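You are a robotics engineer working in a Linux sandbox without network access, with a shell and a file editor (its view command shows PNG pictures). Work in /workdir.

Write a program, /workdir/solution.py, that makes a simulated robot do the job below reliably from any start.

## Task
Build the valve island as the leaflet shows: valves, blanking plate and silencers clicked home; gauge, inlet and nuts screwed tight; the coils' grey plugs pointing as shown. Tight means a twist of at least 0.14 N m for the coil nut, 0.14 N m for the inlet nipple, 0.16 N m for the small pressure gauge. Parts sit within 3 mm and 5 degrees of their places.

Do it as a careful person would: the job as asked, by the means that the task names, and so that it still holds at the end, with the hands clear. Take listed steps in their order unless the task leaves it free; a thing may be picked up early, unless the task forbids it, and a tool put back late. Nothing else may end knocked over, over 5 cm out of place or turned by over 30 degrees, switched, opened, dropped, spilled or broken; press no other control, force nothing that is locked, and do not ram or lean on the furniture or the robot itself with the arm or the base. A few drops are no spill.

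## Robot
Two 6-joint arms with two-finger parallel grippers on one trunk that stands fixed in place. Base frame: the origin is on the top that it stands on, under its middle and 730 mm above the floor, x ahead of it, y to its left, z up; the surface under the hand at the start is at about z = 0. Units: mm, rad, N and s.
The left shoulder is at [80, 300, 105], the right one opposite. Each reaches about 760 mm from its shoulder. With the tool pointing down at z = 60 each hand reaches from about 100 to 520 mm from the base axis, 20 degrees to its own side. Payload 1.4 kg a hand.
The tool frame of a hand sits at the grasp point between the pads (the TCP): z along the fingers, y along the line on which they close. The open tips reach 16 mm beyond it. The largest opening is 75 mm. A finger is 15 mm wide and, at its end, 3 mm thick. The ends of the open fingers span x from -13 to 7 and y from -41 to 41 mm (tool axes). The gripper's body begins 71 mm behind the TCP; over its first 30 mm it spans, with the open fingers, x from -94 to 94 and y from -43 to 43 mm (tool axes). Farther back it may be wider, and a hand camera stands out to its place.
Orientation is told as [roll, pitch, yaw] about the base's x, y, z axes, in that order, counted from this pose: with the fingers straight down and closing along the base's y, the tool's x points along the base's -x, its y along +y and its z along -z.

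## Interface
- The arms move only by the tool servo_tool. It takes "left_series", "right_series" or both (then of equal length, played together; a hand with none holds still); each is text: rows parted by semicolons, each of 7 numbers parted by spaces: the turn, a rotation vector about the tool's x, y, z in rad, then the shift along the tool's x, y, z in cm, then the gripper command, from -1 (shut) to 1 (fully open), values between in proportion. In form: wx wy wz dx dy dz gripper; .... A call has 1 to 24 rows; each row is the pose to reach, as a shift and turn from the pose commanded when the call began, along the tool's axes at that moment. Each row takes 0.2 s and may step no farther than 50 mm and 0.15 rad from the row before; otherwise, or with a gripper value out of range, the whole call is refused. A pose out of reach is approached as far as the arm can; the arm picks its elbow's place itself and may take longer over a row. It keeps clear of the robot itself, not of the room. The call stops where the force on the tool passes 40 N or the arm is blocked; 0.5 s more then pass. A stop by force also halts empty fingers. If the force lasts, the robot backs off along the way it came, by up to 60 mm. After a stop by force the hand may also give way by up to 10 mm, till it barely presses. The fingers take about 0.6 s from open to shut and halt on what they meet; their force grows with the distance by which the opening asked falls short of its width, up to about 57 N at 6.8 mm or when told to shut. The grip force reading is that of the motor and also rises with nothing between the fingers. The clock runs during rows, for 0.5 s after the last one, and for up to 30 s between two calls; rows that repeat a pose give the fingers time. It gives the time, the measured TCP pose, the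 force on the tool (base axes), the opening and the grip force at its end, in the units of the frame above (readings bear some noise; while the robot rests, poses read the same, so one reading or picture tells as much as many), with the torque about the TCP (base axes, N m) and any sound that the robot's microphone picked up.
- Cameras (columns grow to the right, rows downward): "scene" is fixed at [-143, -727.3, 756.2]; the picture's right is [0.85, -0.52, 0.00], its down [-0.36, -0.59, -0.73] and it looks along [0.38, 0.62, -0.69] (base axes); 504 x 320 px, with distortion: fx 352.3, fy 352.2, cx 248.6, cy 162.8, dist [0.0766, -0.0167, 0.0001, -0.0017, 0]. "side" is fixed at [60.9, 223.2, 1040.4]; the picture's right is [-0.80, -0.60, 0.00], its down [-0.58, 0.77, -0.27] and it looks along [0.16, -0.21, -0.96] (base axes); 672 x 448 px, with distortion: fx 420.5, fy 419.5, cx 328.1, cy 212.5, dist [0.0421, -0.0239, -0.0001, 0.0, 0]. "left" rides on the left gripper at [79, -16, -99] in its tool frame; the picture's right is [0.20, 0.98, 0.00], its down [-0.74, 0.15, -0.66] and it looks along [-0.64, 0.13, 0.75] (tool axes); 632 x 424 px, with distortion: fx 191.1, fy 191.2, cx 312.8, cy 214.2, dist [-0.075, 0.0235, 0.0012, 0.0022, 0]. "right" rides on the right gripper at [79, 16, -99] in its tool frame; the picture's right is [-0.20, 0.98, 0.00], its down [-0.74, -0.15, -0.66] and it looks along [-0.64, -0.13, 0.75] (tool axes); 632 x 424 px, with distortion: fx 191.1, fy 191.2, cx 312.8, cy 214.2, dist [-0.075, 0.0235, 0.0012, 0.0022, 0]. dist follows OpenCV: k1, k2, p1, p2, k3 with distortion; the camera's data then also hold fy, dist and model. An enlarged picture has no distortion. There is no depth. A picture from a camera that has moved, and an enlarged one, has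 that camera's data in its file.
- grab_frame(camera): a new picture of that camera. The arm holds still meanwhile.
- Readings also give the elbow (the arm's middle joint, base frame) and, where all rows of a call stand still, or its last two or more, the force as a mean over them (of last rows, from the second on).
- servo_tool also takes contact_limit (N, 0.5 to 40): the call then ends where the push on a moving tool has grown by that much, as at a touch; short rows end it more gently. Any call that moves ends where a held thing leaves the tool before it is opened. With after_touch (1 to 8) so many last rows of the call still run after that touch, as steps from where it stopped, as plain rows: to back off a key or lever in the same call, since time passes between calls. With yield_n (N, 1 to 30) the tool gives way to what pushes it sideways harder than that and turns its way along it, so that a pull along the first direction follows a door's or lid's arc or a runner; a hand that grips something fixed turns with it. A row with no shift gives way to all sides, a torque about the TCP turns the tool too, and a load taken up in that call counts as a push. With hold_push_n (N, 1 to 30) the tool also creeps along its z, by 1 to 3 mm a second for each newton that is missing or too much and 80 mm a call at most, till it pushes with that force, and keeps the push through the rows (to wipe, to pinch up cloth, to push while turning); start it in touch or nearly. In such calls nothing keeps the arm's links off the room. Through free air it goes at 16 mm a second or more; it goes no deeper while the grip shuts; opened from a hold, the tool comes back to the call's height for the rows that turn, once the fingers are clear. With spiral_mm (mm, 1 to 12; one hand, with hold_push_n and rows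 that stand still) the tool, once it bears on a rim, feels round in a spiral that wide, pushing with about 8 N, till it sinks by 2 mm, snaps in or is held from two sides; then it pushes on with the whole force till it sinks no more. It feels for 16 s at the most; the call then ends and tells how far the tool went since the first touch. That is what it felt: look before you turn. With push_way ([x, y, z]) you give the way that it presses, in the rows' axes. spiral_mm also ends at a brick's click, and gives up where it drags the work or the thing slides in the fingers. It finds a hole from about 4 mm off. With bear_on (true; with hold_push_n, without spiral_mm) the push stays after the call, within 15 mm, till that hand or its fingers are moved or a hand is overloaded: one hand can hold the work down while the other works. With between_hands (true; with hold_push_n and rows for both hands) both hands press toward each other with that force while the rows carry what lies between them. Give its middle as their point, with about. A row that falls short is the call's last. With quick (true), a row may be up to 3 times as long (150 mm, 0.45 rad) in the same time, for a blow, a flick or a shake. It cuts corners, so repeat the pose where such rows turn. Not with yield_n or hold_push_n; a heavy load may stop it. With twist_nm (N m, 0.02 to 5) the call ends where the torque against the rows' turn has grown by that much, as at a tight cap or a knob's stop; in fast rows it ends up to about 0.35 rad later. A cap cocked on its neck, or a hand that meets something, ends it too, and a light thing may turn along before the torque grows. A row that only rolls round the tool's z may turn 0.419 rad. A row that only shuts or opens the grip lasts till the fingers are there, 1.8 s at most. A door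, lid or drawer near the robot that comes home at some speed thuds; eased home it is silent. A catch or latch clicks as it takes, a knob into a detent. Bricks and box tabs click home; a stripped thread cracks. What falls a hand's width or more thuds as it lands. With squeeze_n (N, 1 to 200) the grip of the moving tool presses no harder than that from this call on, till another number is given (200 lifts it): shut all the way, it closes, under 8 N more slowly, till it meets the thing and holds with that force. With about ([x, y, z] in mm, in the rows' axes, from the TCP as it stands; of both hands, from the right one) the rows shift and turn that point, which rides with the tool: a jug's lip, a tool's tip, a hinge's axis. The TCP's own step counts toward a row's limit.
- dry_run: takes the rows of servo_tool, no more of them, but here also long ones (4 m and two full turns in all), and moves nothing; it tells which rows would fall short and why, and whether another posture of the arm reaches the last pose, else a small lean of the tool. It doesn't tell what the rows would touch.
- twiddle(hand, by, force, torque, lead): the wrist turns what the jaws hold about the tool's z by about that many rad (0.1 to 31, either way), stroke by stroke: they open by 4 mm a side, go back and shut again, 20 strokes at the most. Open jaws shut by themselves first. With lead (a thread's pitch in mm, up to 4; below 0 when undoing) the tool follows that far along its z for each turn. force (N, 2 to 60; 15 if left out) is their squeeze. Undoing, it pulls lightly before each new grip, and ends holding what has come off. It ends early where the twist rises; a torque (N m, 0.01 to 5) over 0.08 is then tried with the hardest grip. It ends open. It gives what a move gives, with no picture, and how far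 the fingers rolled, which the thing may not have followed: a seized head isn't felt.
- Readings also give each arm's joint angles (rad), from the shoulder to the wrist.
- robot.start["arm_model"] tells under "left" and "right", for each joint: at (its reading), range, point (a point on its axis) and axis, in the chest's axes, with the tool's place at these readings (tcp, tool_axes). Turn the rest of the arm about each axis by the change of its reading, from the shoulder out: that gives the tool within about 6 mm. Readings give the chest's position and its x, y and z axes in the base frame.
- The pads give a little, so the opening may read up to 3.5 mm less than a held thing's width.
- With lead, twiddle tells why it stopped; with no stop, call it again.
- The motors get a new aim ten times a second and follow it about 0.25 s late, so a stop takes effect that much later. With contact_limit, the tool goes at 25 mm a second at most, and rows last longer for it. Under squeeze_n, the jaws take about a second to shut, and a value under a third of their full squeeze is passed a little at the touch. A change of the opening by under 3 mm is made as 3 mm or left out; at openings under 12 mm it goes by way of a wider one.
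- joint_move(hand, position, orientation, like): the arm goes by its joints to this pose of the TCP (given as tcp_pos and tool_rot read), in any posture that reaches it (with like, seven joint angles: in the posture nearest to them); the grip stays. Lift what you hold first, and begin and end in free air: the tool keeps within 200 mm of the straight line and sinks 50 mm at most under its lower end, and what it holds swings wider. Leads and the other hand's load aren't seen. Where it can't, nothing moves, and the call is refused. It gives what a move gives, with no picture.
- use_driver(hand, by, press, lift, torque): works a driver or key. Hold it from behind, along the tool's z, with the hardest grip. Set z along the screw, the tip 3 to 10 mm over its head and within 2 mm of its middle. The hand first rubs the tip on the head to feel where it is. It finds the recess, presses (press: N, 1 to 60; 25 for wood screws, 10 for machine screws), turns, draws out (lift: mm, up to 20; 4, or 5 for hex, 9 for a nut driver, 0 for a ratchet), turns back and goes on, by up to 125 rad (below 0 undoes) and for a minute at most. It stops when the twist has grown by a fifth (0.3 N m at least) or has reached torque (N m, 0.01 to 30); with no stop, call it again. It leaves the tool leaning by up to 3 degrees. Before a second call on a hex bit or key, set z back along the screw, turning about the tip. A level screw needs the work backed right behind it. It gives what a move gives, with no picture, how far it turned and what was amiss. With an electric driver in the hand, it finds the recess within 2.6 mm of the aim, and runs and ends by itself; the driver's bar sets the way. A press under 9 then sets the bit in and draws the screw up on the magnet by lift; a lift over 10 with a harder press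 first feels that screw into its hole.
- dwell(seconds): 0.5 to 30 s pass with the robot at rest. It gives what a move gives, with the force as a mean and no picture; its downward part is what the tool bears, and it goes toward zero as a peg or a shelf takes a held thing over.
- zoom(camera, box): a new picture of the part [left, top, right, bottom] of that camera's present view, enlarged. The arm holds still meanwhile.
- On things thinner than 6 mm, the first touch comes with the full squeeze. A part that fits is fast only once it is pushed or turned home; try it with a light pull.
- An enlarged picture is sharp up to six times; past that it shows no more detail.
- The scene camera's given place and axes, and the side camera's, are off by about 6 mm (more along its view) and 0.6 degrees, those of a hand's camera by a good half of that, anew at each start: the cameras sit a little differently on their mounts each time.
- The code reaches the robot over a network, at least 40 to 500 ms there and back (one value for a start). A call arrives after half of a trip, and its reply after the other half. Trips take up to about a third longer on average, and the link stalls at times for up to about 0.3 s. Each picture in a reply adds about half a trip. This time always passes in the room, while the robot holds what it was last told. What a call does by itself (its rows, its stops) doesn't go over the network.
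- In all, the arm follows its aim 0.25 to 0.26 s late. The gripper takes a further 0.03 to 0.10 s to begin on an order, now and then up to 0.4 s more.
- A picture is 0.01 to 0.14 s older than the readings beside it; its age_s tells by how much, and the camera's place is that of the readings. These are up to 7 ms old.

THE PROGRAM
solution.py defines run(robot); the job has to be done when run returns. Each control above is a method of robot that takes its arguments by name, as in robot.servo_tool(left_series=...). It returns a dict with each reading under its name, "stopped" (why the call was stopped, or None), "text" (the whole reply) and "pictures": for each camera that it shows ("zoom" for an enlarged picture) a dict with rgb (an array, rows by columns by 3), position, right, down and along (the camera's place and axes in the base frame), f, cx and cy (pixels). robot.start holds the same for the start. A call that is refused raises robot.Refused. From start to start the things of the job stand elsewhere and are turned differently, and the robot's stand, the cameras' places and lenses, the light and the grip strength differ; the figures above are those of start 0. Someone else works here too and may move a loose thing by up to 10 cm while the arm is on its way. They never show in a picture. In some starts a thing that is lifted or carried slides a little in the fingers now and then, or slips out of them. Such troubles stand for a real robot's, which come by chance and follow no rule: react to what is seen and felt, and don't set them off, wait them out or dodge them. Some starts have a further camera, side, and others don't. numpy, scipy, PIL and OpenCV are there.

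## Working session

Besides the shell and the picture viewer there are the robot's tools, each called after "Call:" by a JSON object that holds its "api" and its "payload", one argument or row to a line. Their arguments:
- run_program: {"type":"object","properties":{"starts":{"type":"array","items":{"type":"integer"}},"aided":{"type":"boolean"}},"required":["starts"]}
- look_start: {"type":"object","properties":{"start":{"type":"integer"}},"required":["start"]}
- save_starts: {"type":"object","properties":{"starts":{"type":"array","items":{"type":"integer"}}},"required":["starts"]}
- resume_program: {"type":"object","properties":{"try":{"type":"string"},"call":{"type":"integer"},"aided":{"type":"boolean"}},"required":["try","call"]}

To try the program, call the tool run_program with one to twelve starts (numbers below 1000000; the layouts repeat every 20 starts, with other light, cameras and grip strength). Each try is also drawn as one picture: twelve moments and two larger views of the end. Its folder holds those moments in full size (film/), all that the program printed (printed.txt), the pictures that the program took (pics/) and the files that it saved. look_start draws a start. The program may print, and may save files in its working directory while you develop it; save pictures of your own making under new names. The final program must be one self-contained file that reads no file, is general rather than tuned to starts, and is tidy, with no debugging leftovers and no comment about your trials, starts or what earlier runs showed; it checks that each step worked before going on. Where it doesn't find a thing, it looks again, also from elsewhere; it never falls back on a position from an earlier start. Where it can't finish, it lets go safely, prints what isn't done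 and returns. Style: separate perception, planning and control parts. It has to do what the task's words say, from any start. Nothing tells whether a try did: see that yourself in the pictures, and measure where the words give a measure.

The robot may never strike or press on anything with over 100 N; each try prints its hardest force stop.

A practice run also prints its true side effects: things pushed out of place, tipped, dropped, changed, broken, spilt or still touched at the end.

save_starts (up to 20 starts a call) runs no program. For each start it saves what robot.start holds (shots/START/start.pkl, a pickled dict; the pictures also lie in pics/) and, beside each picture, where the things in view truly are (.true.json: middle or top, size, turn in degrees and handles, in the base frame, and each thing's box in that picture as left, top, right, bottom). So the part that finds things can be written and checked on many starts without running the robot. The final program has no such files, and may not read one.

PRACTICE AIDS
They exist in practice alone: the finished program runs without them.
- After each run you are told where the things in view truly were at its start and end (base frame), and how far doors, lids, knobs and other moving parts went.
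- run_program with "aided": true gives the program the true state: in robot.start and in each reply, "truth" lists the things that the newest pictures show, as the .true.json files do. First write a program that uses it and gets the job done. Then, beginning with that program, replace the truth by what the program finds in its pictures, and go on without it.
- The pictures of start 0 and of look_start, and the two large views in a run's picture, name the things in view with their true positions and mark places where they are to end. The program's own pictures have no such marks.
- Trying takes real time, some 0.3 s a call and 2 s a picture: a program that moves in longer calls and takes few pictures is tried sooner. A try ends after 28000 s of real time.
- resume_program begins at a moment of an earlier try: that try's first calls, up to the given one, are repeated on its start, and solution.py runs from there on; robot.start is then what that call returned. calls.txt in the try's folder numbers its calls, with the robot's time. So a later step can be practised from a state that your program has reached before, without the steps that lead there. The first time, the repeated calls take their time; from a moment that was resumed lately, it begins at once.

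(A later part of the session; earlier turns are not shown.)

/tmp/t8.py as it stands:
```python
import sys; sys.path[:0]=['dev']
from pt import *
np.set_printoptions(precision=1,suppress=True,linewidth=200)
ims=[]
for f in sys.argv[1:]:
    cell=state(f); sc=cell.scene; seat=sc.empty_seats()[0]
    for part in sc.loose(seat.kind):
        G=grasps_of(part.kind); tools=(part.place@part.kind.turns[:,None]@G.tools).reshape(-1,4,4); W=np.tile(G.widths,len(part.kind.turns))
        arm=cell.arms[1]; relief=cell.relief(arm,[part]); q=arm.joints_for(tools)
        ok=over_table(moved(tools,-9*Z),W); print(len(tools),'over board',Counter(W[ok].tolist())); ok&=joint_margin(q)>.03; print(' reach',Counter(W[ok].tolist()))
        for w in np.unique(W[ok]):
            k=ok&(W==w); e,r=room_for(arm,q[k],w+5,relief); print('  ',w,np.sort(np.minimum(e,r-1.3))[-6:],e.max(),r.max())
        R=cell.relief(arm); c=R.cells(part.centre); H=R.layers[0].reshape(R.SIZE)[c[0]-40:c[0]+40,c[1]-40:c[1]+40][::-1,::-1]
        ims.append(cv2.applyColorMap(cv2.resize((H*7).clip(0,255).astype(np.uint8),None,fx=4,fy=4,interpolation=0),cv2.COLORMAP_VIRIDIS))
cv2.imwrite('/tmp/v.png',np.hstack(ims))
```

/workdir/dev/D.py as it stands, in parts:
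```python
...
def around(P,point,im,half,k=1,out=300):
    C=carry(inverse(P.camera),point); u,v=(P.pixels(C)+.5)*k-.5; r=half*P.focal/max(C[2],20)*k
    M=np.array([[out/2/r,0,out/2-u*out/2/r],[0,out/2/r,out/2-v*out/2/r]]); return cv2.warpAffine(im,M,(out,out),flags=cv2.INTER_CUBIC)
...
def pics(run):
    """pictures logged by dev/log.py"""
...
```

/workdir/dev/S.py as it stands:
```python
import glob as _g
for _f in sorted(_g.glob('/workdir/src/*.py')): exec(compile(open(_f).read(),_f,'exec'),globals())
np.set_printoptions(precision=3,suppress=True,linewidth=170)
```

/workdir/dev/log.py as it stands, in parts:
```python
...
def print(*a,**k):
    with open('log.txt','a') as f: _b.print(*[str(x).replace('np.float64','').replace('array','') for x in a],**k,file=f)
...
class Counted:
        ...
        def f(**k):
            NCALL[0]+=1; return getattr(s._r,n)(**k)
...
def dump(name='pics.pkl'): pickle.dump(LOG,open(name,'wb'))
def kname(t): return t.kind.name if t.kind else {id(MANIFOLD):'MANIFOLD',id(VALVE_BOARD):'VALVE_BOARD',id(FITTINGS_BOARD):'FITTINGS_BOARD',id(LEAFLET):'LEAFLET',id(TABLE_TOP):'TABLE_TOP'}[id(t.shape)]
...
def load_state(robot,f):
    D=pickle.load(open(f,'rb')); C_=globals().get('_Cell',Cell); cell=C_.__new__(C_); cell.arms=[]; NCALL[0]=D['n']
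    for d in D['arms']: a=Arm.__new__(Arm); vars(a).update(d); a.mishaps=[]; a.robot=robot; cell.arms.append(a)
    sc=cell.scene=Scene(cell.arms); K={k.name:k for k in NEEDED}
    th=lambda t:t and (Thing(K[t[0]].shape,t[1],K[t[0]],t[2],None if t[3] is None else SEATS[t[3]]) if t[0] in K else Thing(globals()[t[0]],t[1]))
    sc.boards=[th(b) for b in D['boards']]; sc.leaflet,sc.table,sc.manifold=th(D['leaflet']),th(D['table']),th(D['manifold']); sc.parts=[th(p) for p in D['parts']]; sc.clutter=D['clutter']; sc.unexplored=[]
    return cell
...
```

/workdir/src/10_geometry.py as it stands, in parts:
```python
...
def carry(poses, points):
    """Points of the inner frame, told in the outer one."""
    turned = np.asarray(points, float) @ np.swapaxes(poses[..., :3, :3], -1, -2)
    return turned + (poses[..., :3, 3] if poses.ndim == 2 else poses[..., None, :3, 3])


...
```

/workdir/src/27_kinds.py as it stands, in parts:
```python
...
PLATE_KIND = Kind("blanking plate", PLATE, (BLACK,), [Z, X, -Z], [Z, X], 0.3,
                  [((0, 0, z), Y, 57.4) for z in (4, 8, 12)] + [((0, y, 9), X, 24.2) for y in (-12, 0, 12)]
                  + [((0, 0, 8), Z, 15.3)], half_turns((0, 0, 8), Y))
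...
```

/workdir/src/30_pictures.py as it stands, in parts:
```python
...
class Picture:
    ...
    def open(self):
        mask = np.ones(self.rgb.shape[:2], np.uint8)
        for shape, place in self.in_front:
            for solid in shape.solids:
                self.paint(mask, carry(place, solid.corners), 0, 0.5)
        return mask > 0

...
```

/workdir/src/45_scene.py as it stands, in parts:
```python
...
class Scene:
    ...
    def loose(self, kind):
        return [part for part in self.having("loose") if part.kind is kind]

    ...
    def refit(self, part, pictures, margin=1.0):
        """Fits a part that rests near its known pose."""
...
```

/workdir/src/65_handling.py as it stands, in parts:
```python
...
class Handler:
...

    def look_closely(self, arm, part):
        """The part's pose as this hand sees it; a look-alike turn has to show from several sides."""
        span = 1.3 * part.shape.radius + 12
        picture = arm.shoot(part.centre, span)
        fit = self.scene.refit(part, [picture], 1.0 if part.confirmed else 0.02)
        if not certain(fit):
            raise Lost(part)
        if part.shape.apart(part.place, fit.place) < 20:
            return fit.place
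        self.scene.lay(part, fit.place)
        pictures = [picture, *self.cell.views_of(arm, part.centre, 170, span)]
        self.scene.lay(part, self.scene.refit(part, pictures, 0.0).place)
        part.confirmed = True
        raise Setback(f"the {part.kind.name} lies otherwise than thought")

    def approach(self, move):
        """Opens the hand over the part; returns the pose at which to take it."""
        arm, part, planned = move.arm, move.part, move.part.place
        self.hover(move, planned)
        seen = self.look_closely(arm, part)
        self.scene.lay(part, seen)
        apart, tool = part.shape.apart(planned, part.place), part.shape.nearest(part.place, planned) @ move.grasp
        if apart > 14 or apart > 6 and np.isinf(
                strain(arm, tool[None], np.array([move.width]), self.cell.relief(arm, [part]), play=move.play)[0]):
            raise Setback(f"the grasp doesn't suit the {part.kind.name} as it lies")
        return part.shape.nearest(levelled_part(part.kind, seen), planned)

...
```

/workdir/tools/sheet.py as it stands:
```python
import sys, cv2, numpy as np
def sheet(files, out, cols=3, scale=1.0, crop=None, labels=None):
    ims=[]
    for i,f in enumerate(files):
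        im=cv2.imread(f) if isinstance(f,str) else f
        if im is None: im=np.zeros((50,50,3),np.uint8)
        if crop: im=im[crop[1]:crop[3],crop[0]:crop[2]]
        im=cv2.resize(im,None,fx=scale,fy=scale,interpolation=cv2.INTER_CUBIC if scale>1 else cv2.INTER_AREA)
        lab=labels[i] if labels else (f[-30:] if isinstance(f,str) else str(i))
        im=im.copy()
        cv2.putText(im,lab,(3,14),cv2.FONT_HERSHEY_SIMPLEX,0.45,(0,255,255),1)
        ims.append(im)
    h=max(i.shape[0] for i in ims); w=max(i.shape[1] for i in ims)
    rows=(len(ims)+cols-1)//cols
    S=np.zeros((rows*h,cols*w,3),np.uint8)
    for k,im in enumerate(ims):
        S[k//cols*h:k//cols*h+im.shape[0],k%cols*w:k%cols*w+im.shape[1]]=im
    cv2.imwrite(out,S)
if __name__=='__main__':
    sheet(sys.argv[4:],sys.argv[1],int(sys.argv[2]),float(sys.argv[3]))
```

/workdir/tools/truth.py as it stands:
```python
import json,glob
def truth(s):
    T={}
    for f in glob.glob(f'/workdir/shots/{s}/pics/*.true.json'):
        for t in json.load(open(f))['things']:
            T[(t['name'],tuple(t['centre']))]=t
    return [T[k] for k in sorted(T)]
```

```bash
cd /workdir && cat dev/D.py && cat dev/t8.py && cat dev/log.py && cat dev/x.py && cat src/20_solids.py
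```

```text
"""dev helpers"""
import sys,pickle,glob,time; sys.path[:0]=['/workdir/tools','/workdir/dev']
from S import *
import S as SRC
from sheet import sheet
from truth import truth
FOOT={'left':np.array([60,300,0.]),'right':np.array([60,-300,0.])}
def read_pose(r,h): return pose(Rotation.from_euler('xyz',r[h+'_tool_rot']).as_matrix(),r[h+'_tcp_pos'])@TOOL_DOWN
def cam_of(p):
    u,_,vt=np.linalg.svd(np.array([p['right'],p['down'],p['along']],float).T); return pose(u@vt,p['position'])
def load_old(pat):
    out=[]
    for f in sorted(glob.glob(pat)):
        D=pickle.load(open(f,'rb')); L=D['log']
        for l in L:
            l['run']=f; l['start']=D['start']
            if l['pic']['rgb'].ndim<3: l['pic']['rgb']=cv2.imdecode(l['pic']['rgb'],1)
        for h in('left','right'):
            ls=[l for l in L if l['hand']==h]
            if not ls: continue
            g=white_balance([D['start']['pictures'][h]['rgb']]+[l['pic']['rgb'] for l in ls[:12]])
            for l in ls:
                l['P']=P=Picture(l['pic'],cam_of(l['pic']),g); l['T']=read_pose(l['r'],h); l['q']=backward(FOOT[h],l['T'])
                gap=l['r'][h+'_finger_gap']; P.in_front=[(Shape(finger_solids(gap),spacing=20),inverse(P.camera)@l['T'])]
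        out+=L
    return out
def draw(P,things,k=1,im=None,cols=((255,0,255),(0,255,255),(255,255,0),(0,0,255))):
    if im is None: im=cv2.resize(np.ascontiguousarray(P.rgb[...,::-1]),None,fx=k,fy=k,interpolation=cv2.INTER_CUBIC)
    for n,(sh,place) in enumerate(things):
        C=inverse(P.camera)@place; i=sh.visible_edges(inverse(C)[:3,3]); Q=carry(C,sh.points[i]); Q=Q[Q[:,2]>10]
        for u,v in (P.pixels(Q)+.5)*k-.5:
            if abs(u)<5000 and abs(v)<5000: cv2.circle(im,(int(round(u*16)),int(round(v*16))),10,cols[n%len(cols)],-1,cv2.LINE_AA,4)
    return im
def around(P,point,im,half,k=1,out=300):
    C=carry(inverse(P.camera),point); u,v=(P.pixels(C)+.5)*k-.5; r=half*P.focal/max(C[2],20)*k
    M=np.array([[out/2/r,0,out/2-u*out/2/r],[0,out/2/r,out/2-v*out/2/r]]); return cv2.warpAffine(im,M,(out,out),flags=cv2.INTER_CUBIC)
def bundle(make,par,views,widths=(.5,.3,.2,.15,.15),fixed=(),prior=None,verbose=True,free=True):
    """views: [picture, place, others]"""
    par=dict(par); names=[k for k in par if k not in fixed]; prior=information(20,.3) if prior is None else prior
    for w in widths:
        sh=make(par,None); dP=[]
        for k in names:
            q=dict(par); q[k]+=0.001; s2=make(q,sh.counts); dP.append((s2.points-sh.points)/0.001)
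        dP=np.array(dP); n=len(names); terms=[EdgeMatch(sh,v[1],v[0],w,v[2]) for v in views]
        for t in terms:
            if t.length: t.rates=np.c_[t.rates,np.einsum('knj,nj->nk',dP[:,t.shown],t.pull)]
        d=[np.zeros(6) for v in views]; x=np.zeros(n)
        for _ in range(5):
            Hs=np.eye(n)/2**2; bs=-x/2**2; keep=[]; scs=[]
            for t,di in zip(terms,d):
                if not t.length: keep.append(None); continue
                H,b,m=t.equations(np.r_[di,x]); scs.append(m/t.length)
                A=np.linalg.inv(H[:6,:6]+prior); b[:6]-=prior@di; Hs+=H[6:,6:]-H[6:,:6]@A@H[:6,6:]; bs+=b[6:]-H[6:,:6]@A@b[:6]; keep.append((A,H[:6,6:],b[:6]))
            dx=np.linalg.solve(Hs,bs); x+=dx
            for di,kp in zip(d,keep):
                if kp: di+=kp[0]@(kp[2]-kp[1]@dx)
        if free:
            for v,di in zip(views,d): v[1]=v[1]@as_pose(di)
        for k,xi in zip(names,x): par[k]+=xi
    if verbose: print(round(np.mean(scs),3),{k:round(float(par[k]),2) for k in names})
    return par
def load(pat):
    """new-style logs: pictures with calibrated cameras"""
    out=[]
    for f in sorted(glob.glob(pat)):
        D=pickle.load(open(f,'rb')); res=[l for l in D['log'] if l['tag']=='result'][-1]; L=[l for l in D['log'] if 'pic' in l]
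        s=int(f.split('start')[1].split('/')[0])
        for l in L: l['pic']['rgb']=cv2.imdecode(l['pic']['rgb'],1)
        for i,h in enumerate(('left','right')):
            ls=[l for l in L if l['hand']==h]; g=white_balance([l['pic']['rgb'] for l in ls[:14]])
            for l in ls:
                l.update(run=f,s=s,res=res,i=i); l['q']=backward(FOOT[h],read_pose(l['r'],h)); l['T']=forward(FOOT[h],l['q']+res['errors'][i])
                l['P']=P=Picture(l['pic'],l['T']@res['mounts'][i],g); P.in_front=[(Shape(finger_solids(l['r'][h+'_finger_gap']),spacing=50),inverse(res['mounts'][i]))]
        out+=L
    return out
def pics(run):
    """pictures logged by dev/log.py"""
    L=pickle.load(open(f'/workdir/runs/{run}/pics.pkl','rb'))
    class Lazy(dict):
        def __missing__(l,k):
            d=dict(l['pic']); d['rgb']=np.ascontiguousarray(cv2.imdecode(d['rgb'],1)[...,::-1]); P=Picture(d,l['camera'],l['gains'])
            P.in_front=[(hand_in_view(round(l['gap'],1)),inverse(l['mount']))]; P.n=l['n']; P.joints=l['joints']; l['P']=P; return P
    return [Lazy(l) for l in L]
from D import *
exec(open('/workdir/dev/log.py').read().replace("def print(*a,**k):","def _pr(*a,**k):"))
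cell=load_state(None,'/workdir/runs/040_start85/m543.st'); sc=cell.scene
L={l['n']:l for l in pics('040_start85')}
part=sc.loose(RED_VALVE)[0]
for n in (548,553,558,562):
    P=L[n]['P']; near=sc.around(part.centre,80,[part]); P.expect(near)
    f=sc.refit(part,[P],1.0); print(n,'plain %.2f %.2f sc %.0f m %.0f l %.0f'%(f.share,f.colour,f.score,f.matched,f.length), carry(f.place,part.shape.centre).round(1))
    for tw in part.kind.twins:
        g=judge(part.shape,fit_edges(part.shape,f.place@tw,[P],(1.3,.4,.4),information(5,.15),near),[P]); print('    twin %.2f %.2f sc %.0f m %.0f l %.0f'%(g.share,g.colour,g.score,g.matched,g.length))
    if n==548: cv2.imwrite('/tmp/a.png',around(P,part.centre,draw(P,[(part.shape,f.place)],2),50,2,700))
for ns in ((548,558),(548,553),(548,553,558)):
    f=sc.refit(part,[L[n]['P'] for n in ns],0.); print(ns,'%.2f %.2f'%(f.share,f.colour),part.shape.apart(f.place,part.place))
import pickle, time, os, sys
sys.path.insert(0,'/workdir/tools')
import builtins as _b
T0=time.time(); NCALL=[0]; LOG=[]
def print(*a,**k):
    with open('log.txt','a') as f: _b.print(*[str(x).replace('np.float64','').replace('array','') for x in a],**k,file=f)
np.set_printoptions(precision=2,suppress=True,linewidth=190)
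class Counted:
    def __init__(s,r): s._r=r; s.start=r.start; s.Refused=r.Refused
    def __getattr__(s,n):
        def f(**k):
            NCALL[0]+=1; return getattr(s._r,n)(**k)
        return f
_shoot=Arm.shoot
def shoot(self,*a,**k):
    P=_shoot(self,*a,**k); P.n=NCALL[0]
    d=dict(P.data); d['rgb']=cv2.imencode('.jpg',P.rgb[...,::-1],[1,95])[1]
    LOG.append(dict(n=P.n,by=sys._getframe(1).f_code.co_name,hand=self.hand,pic=d,joints=P.joints,gap=self.gap,camera=P.camera,gains=self.gains,mount=self.mount)); return P
Arm.shoot=shoot
def dump(name='pics.pkl'): pickle.dump(LOG,open(name,'wb'))
def kname(t): return t.kind.name if t.kind else {id(MANIFOLD):'MANIFOLD',id(VALVE_BOARD):'VALVE_BOARD',id(FITTINGS_BOARD):'FITTINGS_BOARD',id(LEAFLET):'LEAFLET',id(TABLE_TOP):'TABLE_TOP'}[id(t.shape)]
def save_state(cell,name):
    sc=cell.scene; th=lambda t:t and (kname(t),t.place,t.state,SEATS.index(t.seat) if t.seat else None)
    pickle.dump(dict(n=NCALL[0],arms=[{k:v for k,v in vars(a).items() if k not in('robot',)} for a in cell.arms],boards=[th(b) for b in sc.boards],leaflet=th(sc.leaflet),table=th(sc.table),manifold=th(sc.manifold),parts=[th(p) for p in sc.parts],clutter=sc.clutter),open(name+'.st','wb'))
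    open('states.txt','a').write('state %s call %d\n'%(name,NCALL[0]))
def load_state(robot,f):
    D=pickle.load(open(f,'rb')); C_=globals().get('_Cell',Cell); cell=C_.__new__(C_); cell.arms=[]; NCALL[0]=D['n']
    for d in D['arms']: a=Arm.__new__(Arm); vars(a).update(d); a.mishaps=[]; a.robot=robot; cell.arms.append(a)
    sc=cell.scene=Scene(cell.arms); K={k.name:k for k in NEEDED}
    th=lambda t:t and (Thing(K[t[0]].shape,t[1],K[t[0]],t[2],None if t[3] is None else SEATS[t[3]]) if t[0] in K else Thing(globals()[t[0]],t[1]))
    sc.boards=[th(b) for b in D['boards']]; sc.leaflet,sc.table,sc.manifold=th(D['leaflet']),th(D['table']),th(D['manifold']); sc.parts=[th(p) for p in D['parts']]; sc.clutter=D['clutter']; sc.unexplored=[]
    return cell
def start_no(): return int(os.getcwd().split('start')[-1].split('_')[0])
def mid(p): return carry(p.place,(p.shape.corners.min(0)+p.shape.corners.max(0))/2)
def check_found(sc):
    from truth import truth
    used=set(); E=[]
    for t in truth(start_no()%20):
        if max(t['size'])>100: continue
        c=[p for p in sc.parts if p.kind.name.split()[-1] in t['name'].split()[-1] and norm(mid(p)-t['centre'])<14]
        if not c: print('   MISS',t['name'],t['centre'],t['tilt']); continue
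        p=c[0]; used.add(id(p)); dt=np.degrees(tilt_of(p.place))-t['tilt']; E.append(mid(p)-t['centre'])
        if p.kind is NUT_KIND: dt=min(abs(dt),abs(180-np.degrees(tilt_of(p.place))-t['tilt']))
        if abs(dt)>8: print('   TILT',t['name'],t['centre'],t['tilt'],round(dt))
    for p in sc.parts:
        if id(p) not in used: print('   FALSE',p.kind.name,mid(p))
    print('   found',len(sc.parts),'err',np.mean(E,0),np.abs(E-np.mean(E,0)).max(0))
def show(tag,P,things):
    im=np.ascontiguousarray(P.rgb[...,::-1])
    for n,(sh,place) in enumerate(things):
        C=inverse(P.camera)@place; Q=carry(C,sh.points[sh.visible_edges(inverse(C)[:3,3])]); Q=Q[Q[:,2]>10]
        for u,v in P.pixels(Q):
            if abs(u)<5000 and abs(v)<5000: cv2.circle(im,(int(round(u*16)),int(round(v*16))),12,((255,0,255),(0,255,255),(255,255,0))[min(n,2)],-1,cv2.LINE_AA,4)
    os.makedirs('s',exist_ok=True); cv2.imwrite('s/%04d_%s.jpg'%(P.n,tag),im)
def said(r):
    import re
    return ' | '.join(l for l in r['text'].split('\n') if not re.match(r'(time_s|left_|right_|chest)',l))[:300]

import re
TW=[]
def flush():
    if TW: print('   ',' '.join(TW)); TW.clear()
def heard(arm):
    t=' | '.join(l for l in arm.reply['text'].split('\n') if not re.match(r'(time_s|left_|right_|chest|stops so far|head pan|(left|right) joints allow)',l)); return t[:120]
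def wrap(cls,name,after,before=None):
    f=cls[name] if isinstance(cls,dict) else getattr(cls,name)
    def g(*a,**k):
        b=before and before(*a); r=f(*a,**k); after(r,b,*a); return r
    if isinstance(cls,dict): cls[name]=g
    else: setattr(cls,name,g)
G_=globals()
def _play(r,b,arm,rows):
    h=heard(arm)
    if h.strip() and not r['stopped']: TW.append('<%d %s>'%(NCALL[0],h))
wrap(Arm,'play',_play)
def _anch(r,b,arm):
    d=norm(arm.tool[:3,3]-b[0])
    if d>4: TW.append('DRIFT%.1f'%d)
    if arm.reply is b[1]: TW.append('ANCHOR REFUSED')
wrap(Arm,'anchor',_anch,lambda a:(a.tool[:3,3],a.reply))
def _refit(f,b,sc,part,pictures,*a):
    if len(pictures)==1: show('refit',pictures[0],[(part.shape,f.place)]); TW.append('refit %.2f %.2f d%.1f'%(f.share,f.colour,part.shape.apart(part.place,f.place)))
wrap(Scene,'refit',_refit)
def _seated(f,b,sc,part,P):
    show('seated',P,[(part.shape,f.place)]); s=between(sc.manifold.place@part.seat.centred,f.place); TW.append('seated %.2f %.2f z%.1f yaw%.1f'%(f.share,f.colour,s[2],np.degrees(s[5])))
wrap(Scene,'fit_seated',_seated)
def _fi(f,b,sc,P):
    show('sight',P,[*sc.having('held'),(sc.island,f.place)])
    if f.share<.6: TW.append('ISLAND %.2f'%f.share)
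wrap(Scene,'fit_island',_fi)
def _held(f,b,part,tool,P,*a):
    d=norm(carry(f.place,part.shape.centre)-part.centre); a=np.degrees(norm(between(part.place,f.place)[3:]))
    if f.share<.55 or d>4 or a>4: TW.append('HELD %.2f d%.1f a%.0f'%(f.share,d,a)); show('held',P,[(part.shape,f.place)])
wrap(G_,'fit_held',_held)
wrap(Fitter,'sight',lambda r,b,F:TW.append('(%.1f %.1f %.1f)'%tuple(r)))
wrap(Fitter,'push',lambda r,b,F,f:TW.append('p%d'%f))
wrap(Screwer,'twist',lambda r,b,F,t,a,*p:TW.append(('%.1f:'%a if a>.16 else '')+'%d'%(100*F.arm.moment[2])))
wrap(Fitter,'feel_round',lambda r,b,F:TW.append('FEEL'))
wrap(Screwer,'run_down',lambda r,b,F:TW.append('|'))
wrap(Arm,'set_opening',lambda r,b,a,o:o==0 and sys._getframe(2).f_code.co_name=='close_on' and TW.append('gap%.1f'%a.gap))
def _perf(J,m):
    flush(); print('[%d t%d]'%(NCALL[0],time.time()-T0),m.part.kind.name,m.arm.hand[0],'SEAT' if m.seat else 'stage %s'%m.rest[:3,3].round(),'c%.0f w%.0f'%(m.cost,m.width),np.degrees([np.pi-tilt_of(m.part.place@m.grasp),np.pi-tilt_of(m.goal@m.grasp)]).round(),m.part.centre.round()); return m.seat
def _perfd(r,b,J,m):
    flush(); dump()
    save_state(J.cell,'s%d'%SEATS.index(m.seat) if m.seat and r else 'm%d'%NCALL[0])
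wrap(Job,'perform',_perfd,_perf)
wrap(Job,'check_over',lambda r,b,J,p,*a:(print('check',p.kind.name,' '.join(TW)[:250]),TW.clear()))
wrap(Arm,'take_up',lambda *a:0,lambda a:TW.append('<<%d %s>>'%(NCALL[0],heard(a))))
wrap(Handler,'recover',lambda *a:0,lambda *a:flush())
wrap(Cell,'search',lambda r,b,c,*a:print('  searched [%d]'%NCALL[0],a and np.round(a[0]),'missing',[k.name for k in c.scene.missing()]))
def _sl(r,b,H,s):
    flush(); m=H.scene.manifold.place; print('slid',s.arm.hand[0],s.path[0][:2,3].round(),round(np.degrees(yaw_of(s.path[0]))),'->',s.path[-1][:2,3].round(),round(np.degrees(yaw_of(s.path[-1]))),'got',m[:2,3].round(),round(np.degrees(yaw_of(m))))
wrap(Handler,'slide_manifold',_sl)
wrap(Job,'berth_manifold',lambda r,b,J:save_state(J.cell,'b%d'%NCALL[0]))
wrap(Cell,'explore',lambda r,b,c:(check_found(c.scene),save_state(c,'a')))
_go=Cell.go
def go(self,arm,joints,relief,load=None):
    try: return _go(self,arm,joints,relief,load)
    except Setback as e:
        flush(); print('  GO FAILED',e,arm.hand,arm.aim,joints,'by',sys._getframe(1).f_code.co_name); save_state(self,'go%d'%NCALL[0]); pickle.dump((arm.hand,joints,load),open('go%d.pkl'%NCALL[0],'wb')); raise
Cell.go=go
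_build=Job.build
def build(self):
    try: _build(self)
    except Exception as e:
        import traceback; flush()
        if not isinstance(e,(Setback,Stuck)): print(traceback.format_exc()[-900:])
        raise
Job.build=build
_run=run
def run(robot):
    try: _run(Counted(robot))
    except Exception as e:
        import traceback; flush(); print(traceback.format_exc()[-900:])
    finally: flush(); dump(); print('END',NCALL[0],'t',round(time.time()-T0),'cpu',round(time.process_time()),'mb',__import__('resource').getrusage(0).ru_maxrss>>10)
# ======================================================================================
# Geometry: solid models
# ======================================================================================

# STEEL stands for all that has no colour of its own: polished metal, holes, print.
TABLE, WOOD, ALU, WHITE, GREY, BLACK, BRASS, RED, BLUE, GREEN, STEEL = range(11)


class Solid:
    """A convex piece of one material."""

    def __init__(self, corners, material):
        self.corners, self.material = np.asarray(corners, float), material
        hull = ConvexHull(self.corners)
        normals = hull.equations[:, :3]
        self.triangles, self.normals = self.corners[hull.simplices], normals
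        self.planes = np.unique(hull.equations.round(5), axis=0)
        self.centre, self.volume = self.corners.mean(0), hull.volume
        self.radius = norm(self.corners - self.centre).max()
        edges = {}
        for face, (corner_ids, others) in enumerate(zip(hull.simplices, hull.neighbors)):
            for opposite, other in enumerate(others):
                if other > face and normals[face] @ normals[other] < 0.9999:
                    edges[tuple(sorted(np.delete(corner_ids, opposite)))] = (face, other)
        self.edges = [(*self.corners[list(ends)], *normals[list(faces)])
                      for ends, faces in sorted(edges.items())]

    def depth(self, points):
        """How far points lie inside; outside, at most their distance, below 0."""
        return -(points @ self.planes[:, :3].T + self.planes[:, 3]).max(-1)

    def hides(self, points, eye, grown):
        hidden = np.zeros(len(points), bool)
        rays = eye - points
        along = np.clip(((self.centre - points) * rays).sum(1) / (rays * rays).sum(1), 0, 1)
        near = norm(points + along[:, None] * rays - self.centre) < self.radius + max(grown, 0)
        if near.any():
            gap = points[near] @ self.planes[:, :3].T + self.planes[:, 3] - grown
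            rate = rays[near] @ self.planes[:, :3].T
            rate[np.abs(rate) < 1e-9] = 1e-9
            enter = np.where(rate < 0, -gap / rate, 0).max(1).clip(0)
            hidden[near] = enter < np.where(rate > 0, -gap / rate, 1).min(1).clip(None, 1)
        return hidden


class Mark:
    """A flat convex patch on a face: a hole's mouth, a label."""

    def __init__(self, outline, place, material):
        self.outline, self.place, self.material = np.asarray(outline, float), place, material
        corners, normal = carry(place, np.c_[outline, np.zeros(len(outline))]), place[:3, 2]
        self.edges = [(*ends, normal, normal) for ends in zip(corners, np.roll(corners, -1, 0))]

    def covers(self, points):
        local = carry(inverse(self.place), points)
        planes = ConvexHull(self.outline).equations
        inside = (local[:, :2] @ planes[:, :2].T + planes[:, 2]).max(1) < 0
        return inside & (np.abs(local[:, 2]) < 0.3)


def ring(diameter, sides=24):
    angles = circle_steps(sides)
    return diameter / 2 * np.c_[np.cos(angles), np.sin(angles)]


def rectangle(x0, x1, y0, y1):
    return np.array([[x0, y0], [x1, y0], [x1, y1], [x0, y1]], float)


def loft(material, *levels):
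    """The solid through outlines at heights: (outline, z), ..."""
    return Solid(np.vstack([np.c_[line, np.full(len(line), z)] for line, z in levels]), material)


def prism(material, outline, bottom, top):
    return loft(material, (outline, bottom), (outline, top))


def lathe(material, *profile, at=(0, 0), sides=24):
    """The round solid with these (diameter, z) pairs."""
    return loft(material, *[(ring(diameter, sides) + at, z) for diameter, z in profile])


def disc(material, diameter, x, y, z, down=False):
    return Mark(ring(diameter, 20), shift(x, y, z) @ turn(X, np.pi * down), material)


class Shape:
    """Solids and marks that look the same `folds` times in a turn about z."""

    SIGHTS = sphere_points(150)
    SEEN_POINTS = 128

    def __init__(self, solids, marks=(), spacing=1.5, folds=1, counts=None):
        self.solids, self.marks, self.folds = solids, marks, folds
        self.corners = np.concatenate([solid.corners for solid in solids])
        volumes = [solid.volume for solid in solids]
        self.centre = np.average([solid.centre for solid in solids], 0, volumes)
        self.radius = norm(self.corners - self.centre).max()
        edges = np.array([edge for piece in [*solids, *marks] for edge in piece.edges])
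        spans = edges[:, 1] - edges[:, 0]
        self.counts = np.ceil(norm(spans) / spacing).astype(int) if counts is None else counts
        owner = np.repeat(np.arange(len(edges)), self.counts)
        share = np.concatenate([(np.arange(count) + 0.5) / count for count in self.counts])
        self.points = edges[owner, 0] + share[:, None] * spans[owner]
        self.tangents, self.lengths = unit(spans)[owner], (norm(spans) / self.counts)[owner]
        self.sides = edges[owner, 2:]
        bend = (self.sides[:, 0] * self.sides[:, 1]).sum(1)
        self.rounded = (bend > 0.9) & (bend < 0.9999)

    def hides(self, points, eye, grown=-0.15):
        hidden = np.zeros(len(points), bool)
        for solid in self.solids:
            hidden[~hidden] = solid.hides(points[~hidden], eye, grown)
        return hidden

    def depth(self, points):
        return np.max([solid.depth(points) for solid in self.solids], 0)

    def apart(self, first, second):
        """About how far the shape's points lie apart at two poses, look-alike turns aside."""
        change = inverse(first) @ second
        twist = np.arctan2(change[..., 1, 0] - change[..., 0, 1], change[..., 0, 0] + change[..., 1, 1])
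        period = 2 * np.pi / self.folds
        angle = np.hypot(tilt_of(change), (twist + period / 2) % period - period / 2)
        centre = change[..., :3, :3] @ self.centre + change[..., :3, 3]
        return np.hypot(norm(centre - self.centre), 0.7 * self.radius * angle)

    def nearest(self, place, other):
        """The look-alike turn of a pose that is nearest to the other."""
        change = inverse(place) @ other
        twist, period = np.arctan2(change[1, 0] - change[0, 1], change[0, 0] + change[1, 1]), 2 * np.pi / self.folds
        return place @ turn(Z, period * np.rint(twist / period))

    def unlike(self, places, distance, count):
        """The first poses that lie this far from all before them."""
        chosen, left = [], np.arange(len(places))
        while len(left) and len(chosen) < count:
            chosen.append(left[0])
            left = left[self.apart(places[left[0]], places[left]) > distance]
        return chosen

    def visible_edges(self, eye):
        facing = (self.sides * unit(eye - self.points)[:, None]).sum(2)
        shown = np.flatnonzero(np.where(self.rounded, facing.prod(1) < 0, facing.max(1) > 0.08))
        return shown[~self.hides(self.points[shown], eye)]

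    def surface(self, count):
        """Evenly spread surface points, their normals and materials, and the area of each."""
        triangles = np.concatenate([solid.triangles for solid in self.solids])
        normals = np.concatenate([solid.normals for solid in self.solids])
        materials = np.concatenate([[s.material] * len(s.triangles) for s in self.solids])
        areas = norm(np.cross(*np.swapaxes(triangles[:, 1:] - triangles[:, :1], 0, 1))) / 2
        chosen = np.searchsorted(areas.cumsum(), (np.arange(count) + 0.5) / count * areas.sum())
        u, v = (np.arange(count)[:, None] * [0.754877666, 0.569840291] % 1).T
        shares = np.c_[1 - np.sqrt(u), np.sqrt(u) * (1 - v), np.sqrt(u) * v]
        points, materials = (shares[..., None] * triangles[chosen]).sum(1), materials[chosen]
        for mark in self.marks:
            materials[mark.covers(points)] = mark.material
        return points, normals[chosen], materials, areas.sum() / count

    @cached_property
    def outline(self):
        """Few points that span the shape: its hull's corners and some of its surface."""
        corners = self.corners[ConvexHull(self.corners).vertices]
        return np.r_[corners[::1 + len(corners) // 40], self.surface(30)[0]]

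    @cached_property
    def looks(self):
        """For each of SIGHTS: points spread over what is seen, their materials, its area."""
        points, normals, materials, area = self.surface(2500)
        seen, areas = [], []
        for sight in self.SIGHTS:
            weights = (normals @ sight).clip(0)
            front = np.flatnonzero(weights)
            lifted = points[front] + 0.3 * normals[front]
            weights[front[self.hides(lifted, self.centre + 200 * sight)]] = 0
            spread = (np.arange(self.SEEN_POINTS) + 0.5) / self.SEEN_POINTS * weights.sum()
            seen.append(np.searchsorted(weights.cumsum(), spread))
            areas.append(weights.sum() * area)
        seen = np.array(seen)
        return points[seen].astype(np.float32), materials[seen], np.array(areas)


def joined(pieces):
    """One shape of several (shape, pose)."""
    return Shape([Solid(carry(place, solid.corners), solid.material)
                  for shape, place in pieces for solid in shape.solids],
                 [Mark(mark.outline, place @ mark.place, mark.material)
                  for shape, place in pieces for mark in shape.marks], spacing=2.0)
```

```bash
cd /workdir && grep -n "blanking\|plate" runs/041_start87/log.txt | head -80; ls runs/041_start87 | head -50; du -sh runs; df -h . | tail -1
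```

```text
21:[477 t584] blanking plate r stage [360. 120.  -0.] c11 w57 [37. 35.] [ 329. -453.   12.]
23:[499 t603] blanking plate l SEAT c3 w57 [8. 8.] [360. 120.   8.]
24:blanking plate: the blanking plate is not where it was
28:[597 t776] blanking plate l stage [290. 100.  16.] c6 w57 [7. 7.] [242. -12.  41.]
30:[617 t806] blanking plate l stage [410.  48.  12.] c21 w57 [45. 36.] [290. 100.   8.]
32:[637 t828] blanking plate r stage [360. 120.  -0.] c11 w57 [45. 36.] [410.  40.  12.]
34:[658 t844] blanking plate l SEAT c3 w57 [8. 8.] [360. 120.   8.]
a.st
b150.st
b597.st
calls.txt
film
film.png
log.txt
m255.st
m275.st
m452.st
m499.st
m587.st
m617.st
m637.st
m658.st
m755.st
m777.st
m825.st
m847.st
pics
pics.pkl
printed.txt
s
s0.st
s1.st
s10.st
s11.st
s12.st
s13.st
s2.st
s3.st
s4.st
s5.st
s6.st
s7.st
s8.st
s9.st
solution.py
states.txt
8.3G	runs
/dev/vda        252G  9.8G   72G  13% /
```

```bash
cd /workdir/dev && sed -n 18,40p ../runs/041_start87/log.txt | cut -c1-420; cat > t9.py <<'E'
from D import *
exec(open('/workdir/dev/log.py').read().replace("def print(*a,**k):","def _pr(*a,**k):"))
run='041_start87'
L=pics(run)
ims=[]
for st,lo,hi in (('s5',477,486),('m499',499,508),('b597',597,606),('m617',617,626),('m637',637,646),('m658',658,667)):
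    cell=load_state(None,f'/workdir/runs/{run}/{st}.st'); sc=cell.scene; part=sc.loose(PLATE_KIND)[0]
    for l in L:
        if lo<=l['n']<=hi and l['by']=='look_closely':
            P=l['P']; f=sc.refit(part,[P],1.0); print(l['n'],f.share,f.place[2,:3].round(2))
            im=np.clip(P.rgb[...,::-1].astype(float)*2.5,0,255).astype(np.uint8)
            ims.append(around(P,carry(f.place,part.shape.centre),im,42,1,420))
cv2.imwrite('/tmp/a.png',np.vstack([np.hstack(ims[:3]),np.hstack(ims[3:6])]))
E
python t9.py
```

```text
    refit 0.82 0.89 d2.4 gap57.6
[452 t547] red valve l SEAT c2 w58 [0. 0.] [330. 390.  26.]
    refit 0.81 0.87 d3.9 gap57.6 (-0.6 2.6 20.6) (-0.9 0.1 6.4) p8 (-0.6 0.1 6.1) p15 (-0.3 0.1 3.8) <473 heard: snap> p21 seated 0.85 0.81 z-0.0 yaw-0.4
[477 t584] blanking plate r stage [360. 120.  -0.] c11 w57 [37. 35.] [ 329. -453.   12.]
    refit 0.94 0.97 d2.4 gap57.6 HELD 0.92 d6.6 a5
[499 t603] blanking plate l SEAT c3 w57 [8. 8.] [360. 120.   8.]
blanking plate: the blanking plate is not where it was
    refit 0.98 0.99 d1.9 gap57.2 (0.7 2.1 19.7) HELD 0.90 d1.0 a4 (-0.1 -0.9 8.3) (-0.7 -1.1 6.3) p8 HELD 0.90 d10.4 a4 (7.5 -1.2 -0.5) p15 HELD 0.85 d12.8 a5 (-3.1 -1.2 7.9) p21 HELD 0.86 d9.9 a4 (4.9 -1.0 1.3) p26 HELD 0.90 d9.4 a4 (-2.7 -1.1 7.5) p29 HELD 0.86 d9.1 a4 (4.6 -1.1 1.3) p31 HELD 0.85 d7.3 a3 (-1.2 -1.5 6.1) seated 0.61 0.73 z-7.2 yaw0.4 seated 0.60 0.70 z-6.1 yaw0.2 gap57.6 p8 HELD 0.65 d2.0 a13 (4.0 
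  searched [587] [[264. -14.  40.]] missing []
  searched [597] [[243. -12.  42.]] missing []
[597 t776] blanking plate l stage [290. 100.  16.] c6 w57 [7. 7.] [242. -12.  41.]
    refit 0.88 0.43 d2.1 gap57.2
[617 t806] blanking plate l stage [410.  48.  12.] c21 w57 [45. 36.] [290. 100.   8.]
    refit 0.88 0.95 d1.7 gap57.2
[637 t828] blanking plate r stage [360. 120.  -0.] c11 w57 [45. 36.] [410.  40.  12.]
    refit 0.94 0.98 d4.2 gap57.2
[658 t844] blanking plate l SEAT c3 w57 [8. 8.] [360. 120.   8.]
    refit 0.98 0.99 d1.8 gap57.2 (2.0 2.8 22.8) (1.3 -0.5 0.6) p8 (1.3 -0.6 0.1) <676 heard: snap> p15 seated 0.95 0.87 z-0.1 yaw0.2
[680 t862] green valve l SEAT c3 w58 [20. 15.] [324. 317.  27.]
    refit 0.83 0.91 d5.8 gap57.6 (-3.9 -1.4 19.8) (0.8 0.1 5.6) p8 (0.7 0.1 5.6) p15 (0.6 0.1 3.3) <700 heard: snap> p21 seated 0.84 0.92 z0.0 yaw-0.3
[704 t887] coil l SEAT c3 w43 [15. 15.] [438. 239.  23.]
    refit 0.76 0.93 d2.4 gap43.2 (3.0 2.7 47.6) HELD 0.68 d0.5 a5 (-1.3 0.5 31.3) (0.2 -0.2 14.4) (0.3 -0.3 9.8) (0.1 -0.3 8.3) (0.0 -0.3 7.2) (0.5 -0.3 6.1) (-1.1 -0.1 0.1) seated 0.73 0.80 z0.1 yaw1.3
[735 t920] coil l stage [355. 234.  20.] c15 w43 [12. 30.] [367. 484.  15.]
482 0.9423705343931928 [-1.    0.01 -0.04]
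504 0.9802935303364992 [0.02 0.   1.  ]
602 0.8797092913534357 [ 0.   -0.01 -1.  ]
621 0.8799064270528837 [ 0.02 -0.   -1.  ]
642 0.9416148126432028 [-1.    0.   -0.03]
663 0.978535117008798 [ 0.02 -0.    1.  ]
```

View /tmp/a.png

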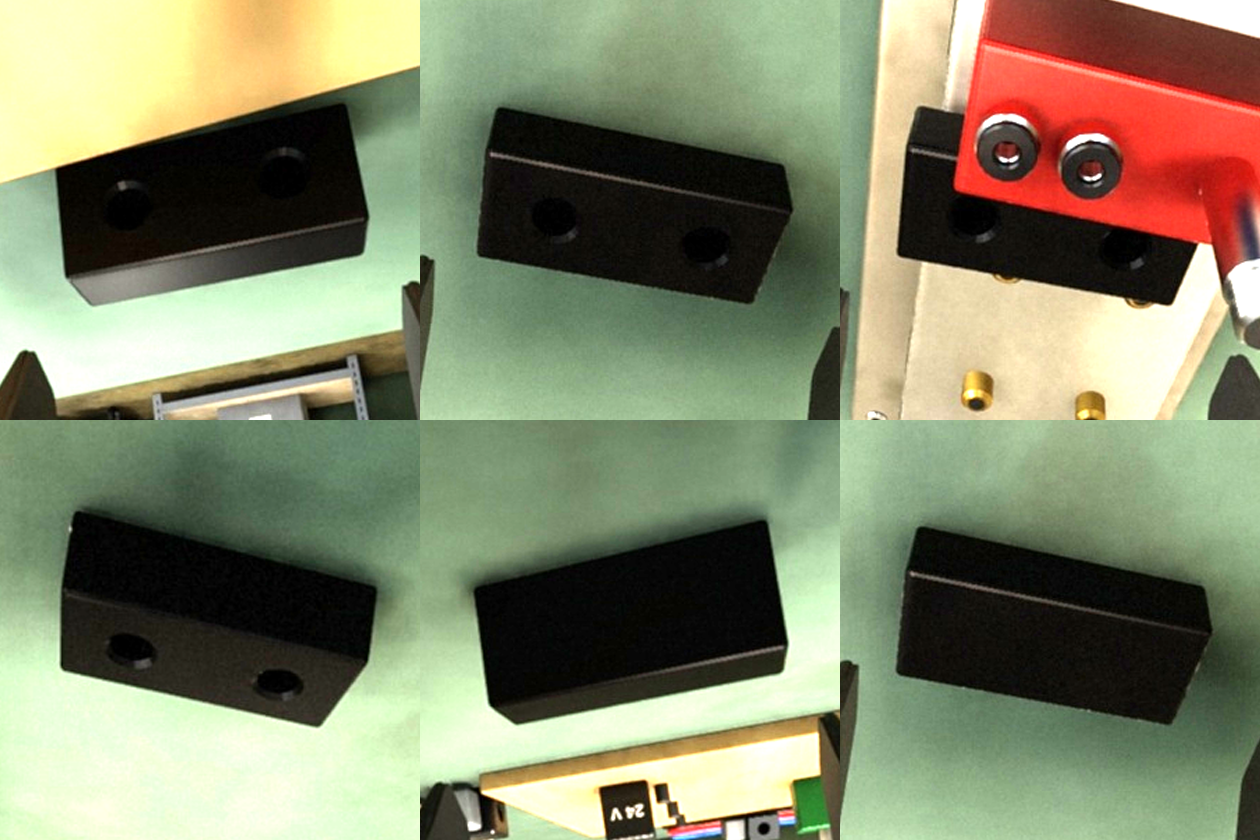

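```bash
cd /workdir/dev && cat > t10.py <<'E'
from D import *
import re,os
exec(open('/workdir/dev/log.py').read().replace("def print(*a,**k):","def _pr(*a,**k):"))
out=[]
for d in sorted(glob.glob('/workdir/runs/0*_start*')):
    run=os.path.basename(d)
    if not os.path.exists(d+'/states.txt') or not os.path.exists(d+'/pics.pkl') or int(run[:3])<25: continue
    S=[(int(l.split()[3]),l.split()[1]) for l in open(d+'/states.txt')]
    ns=[int(m) for m in re.findall(r'\[(\d+) t\d+\] blanking plate',open(d+'/log.txt').read())]
    if not ns: continue
    L=pics(run)
    for n in ns:
        c=[s for s in S if s[0]<=n]
        if not c: continue
        try: cell=load_state(None,f'{d}/{c[-1][1]}.st')
        except Exception as e: print(run,e); continue
        sc=cell.scene
        if not sc.loose(PLATE_KIND): continue
        part=sc.loose(PLATE_KIND)[0]
        ls=[l for l in L if n<l['n']<n+14 and l['by'] in('look_closely','approach')]
        if not ls: continue
        l=ls[0]; P=l['P']; f=sc.refit(part,[P],1.0)
        if f.share<.5: continue
        near=[(t.place,kname(t)) for t in sc.around(part.centre,80,[part]) if t.kind]
        out.append(dict(run=run,l={k:v for k,v in l.items() if k!='P'},place=f.place,near=near,share=f.share))
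pickle.dump(out,open('plates.pkl','wb')); print(len(out))
E
time python t10.py
```

```text
64
real	0m4.931s
user	0m4.281s
sys	0m0.442s
```

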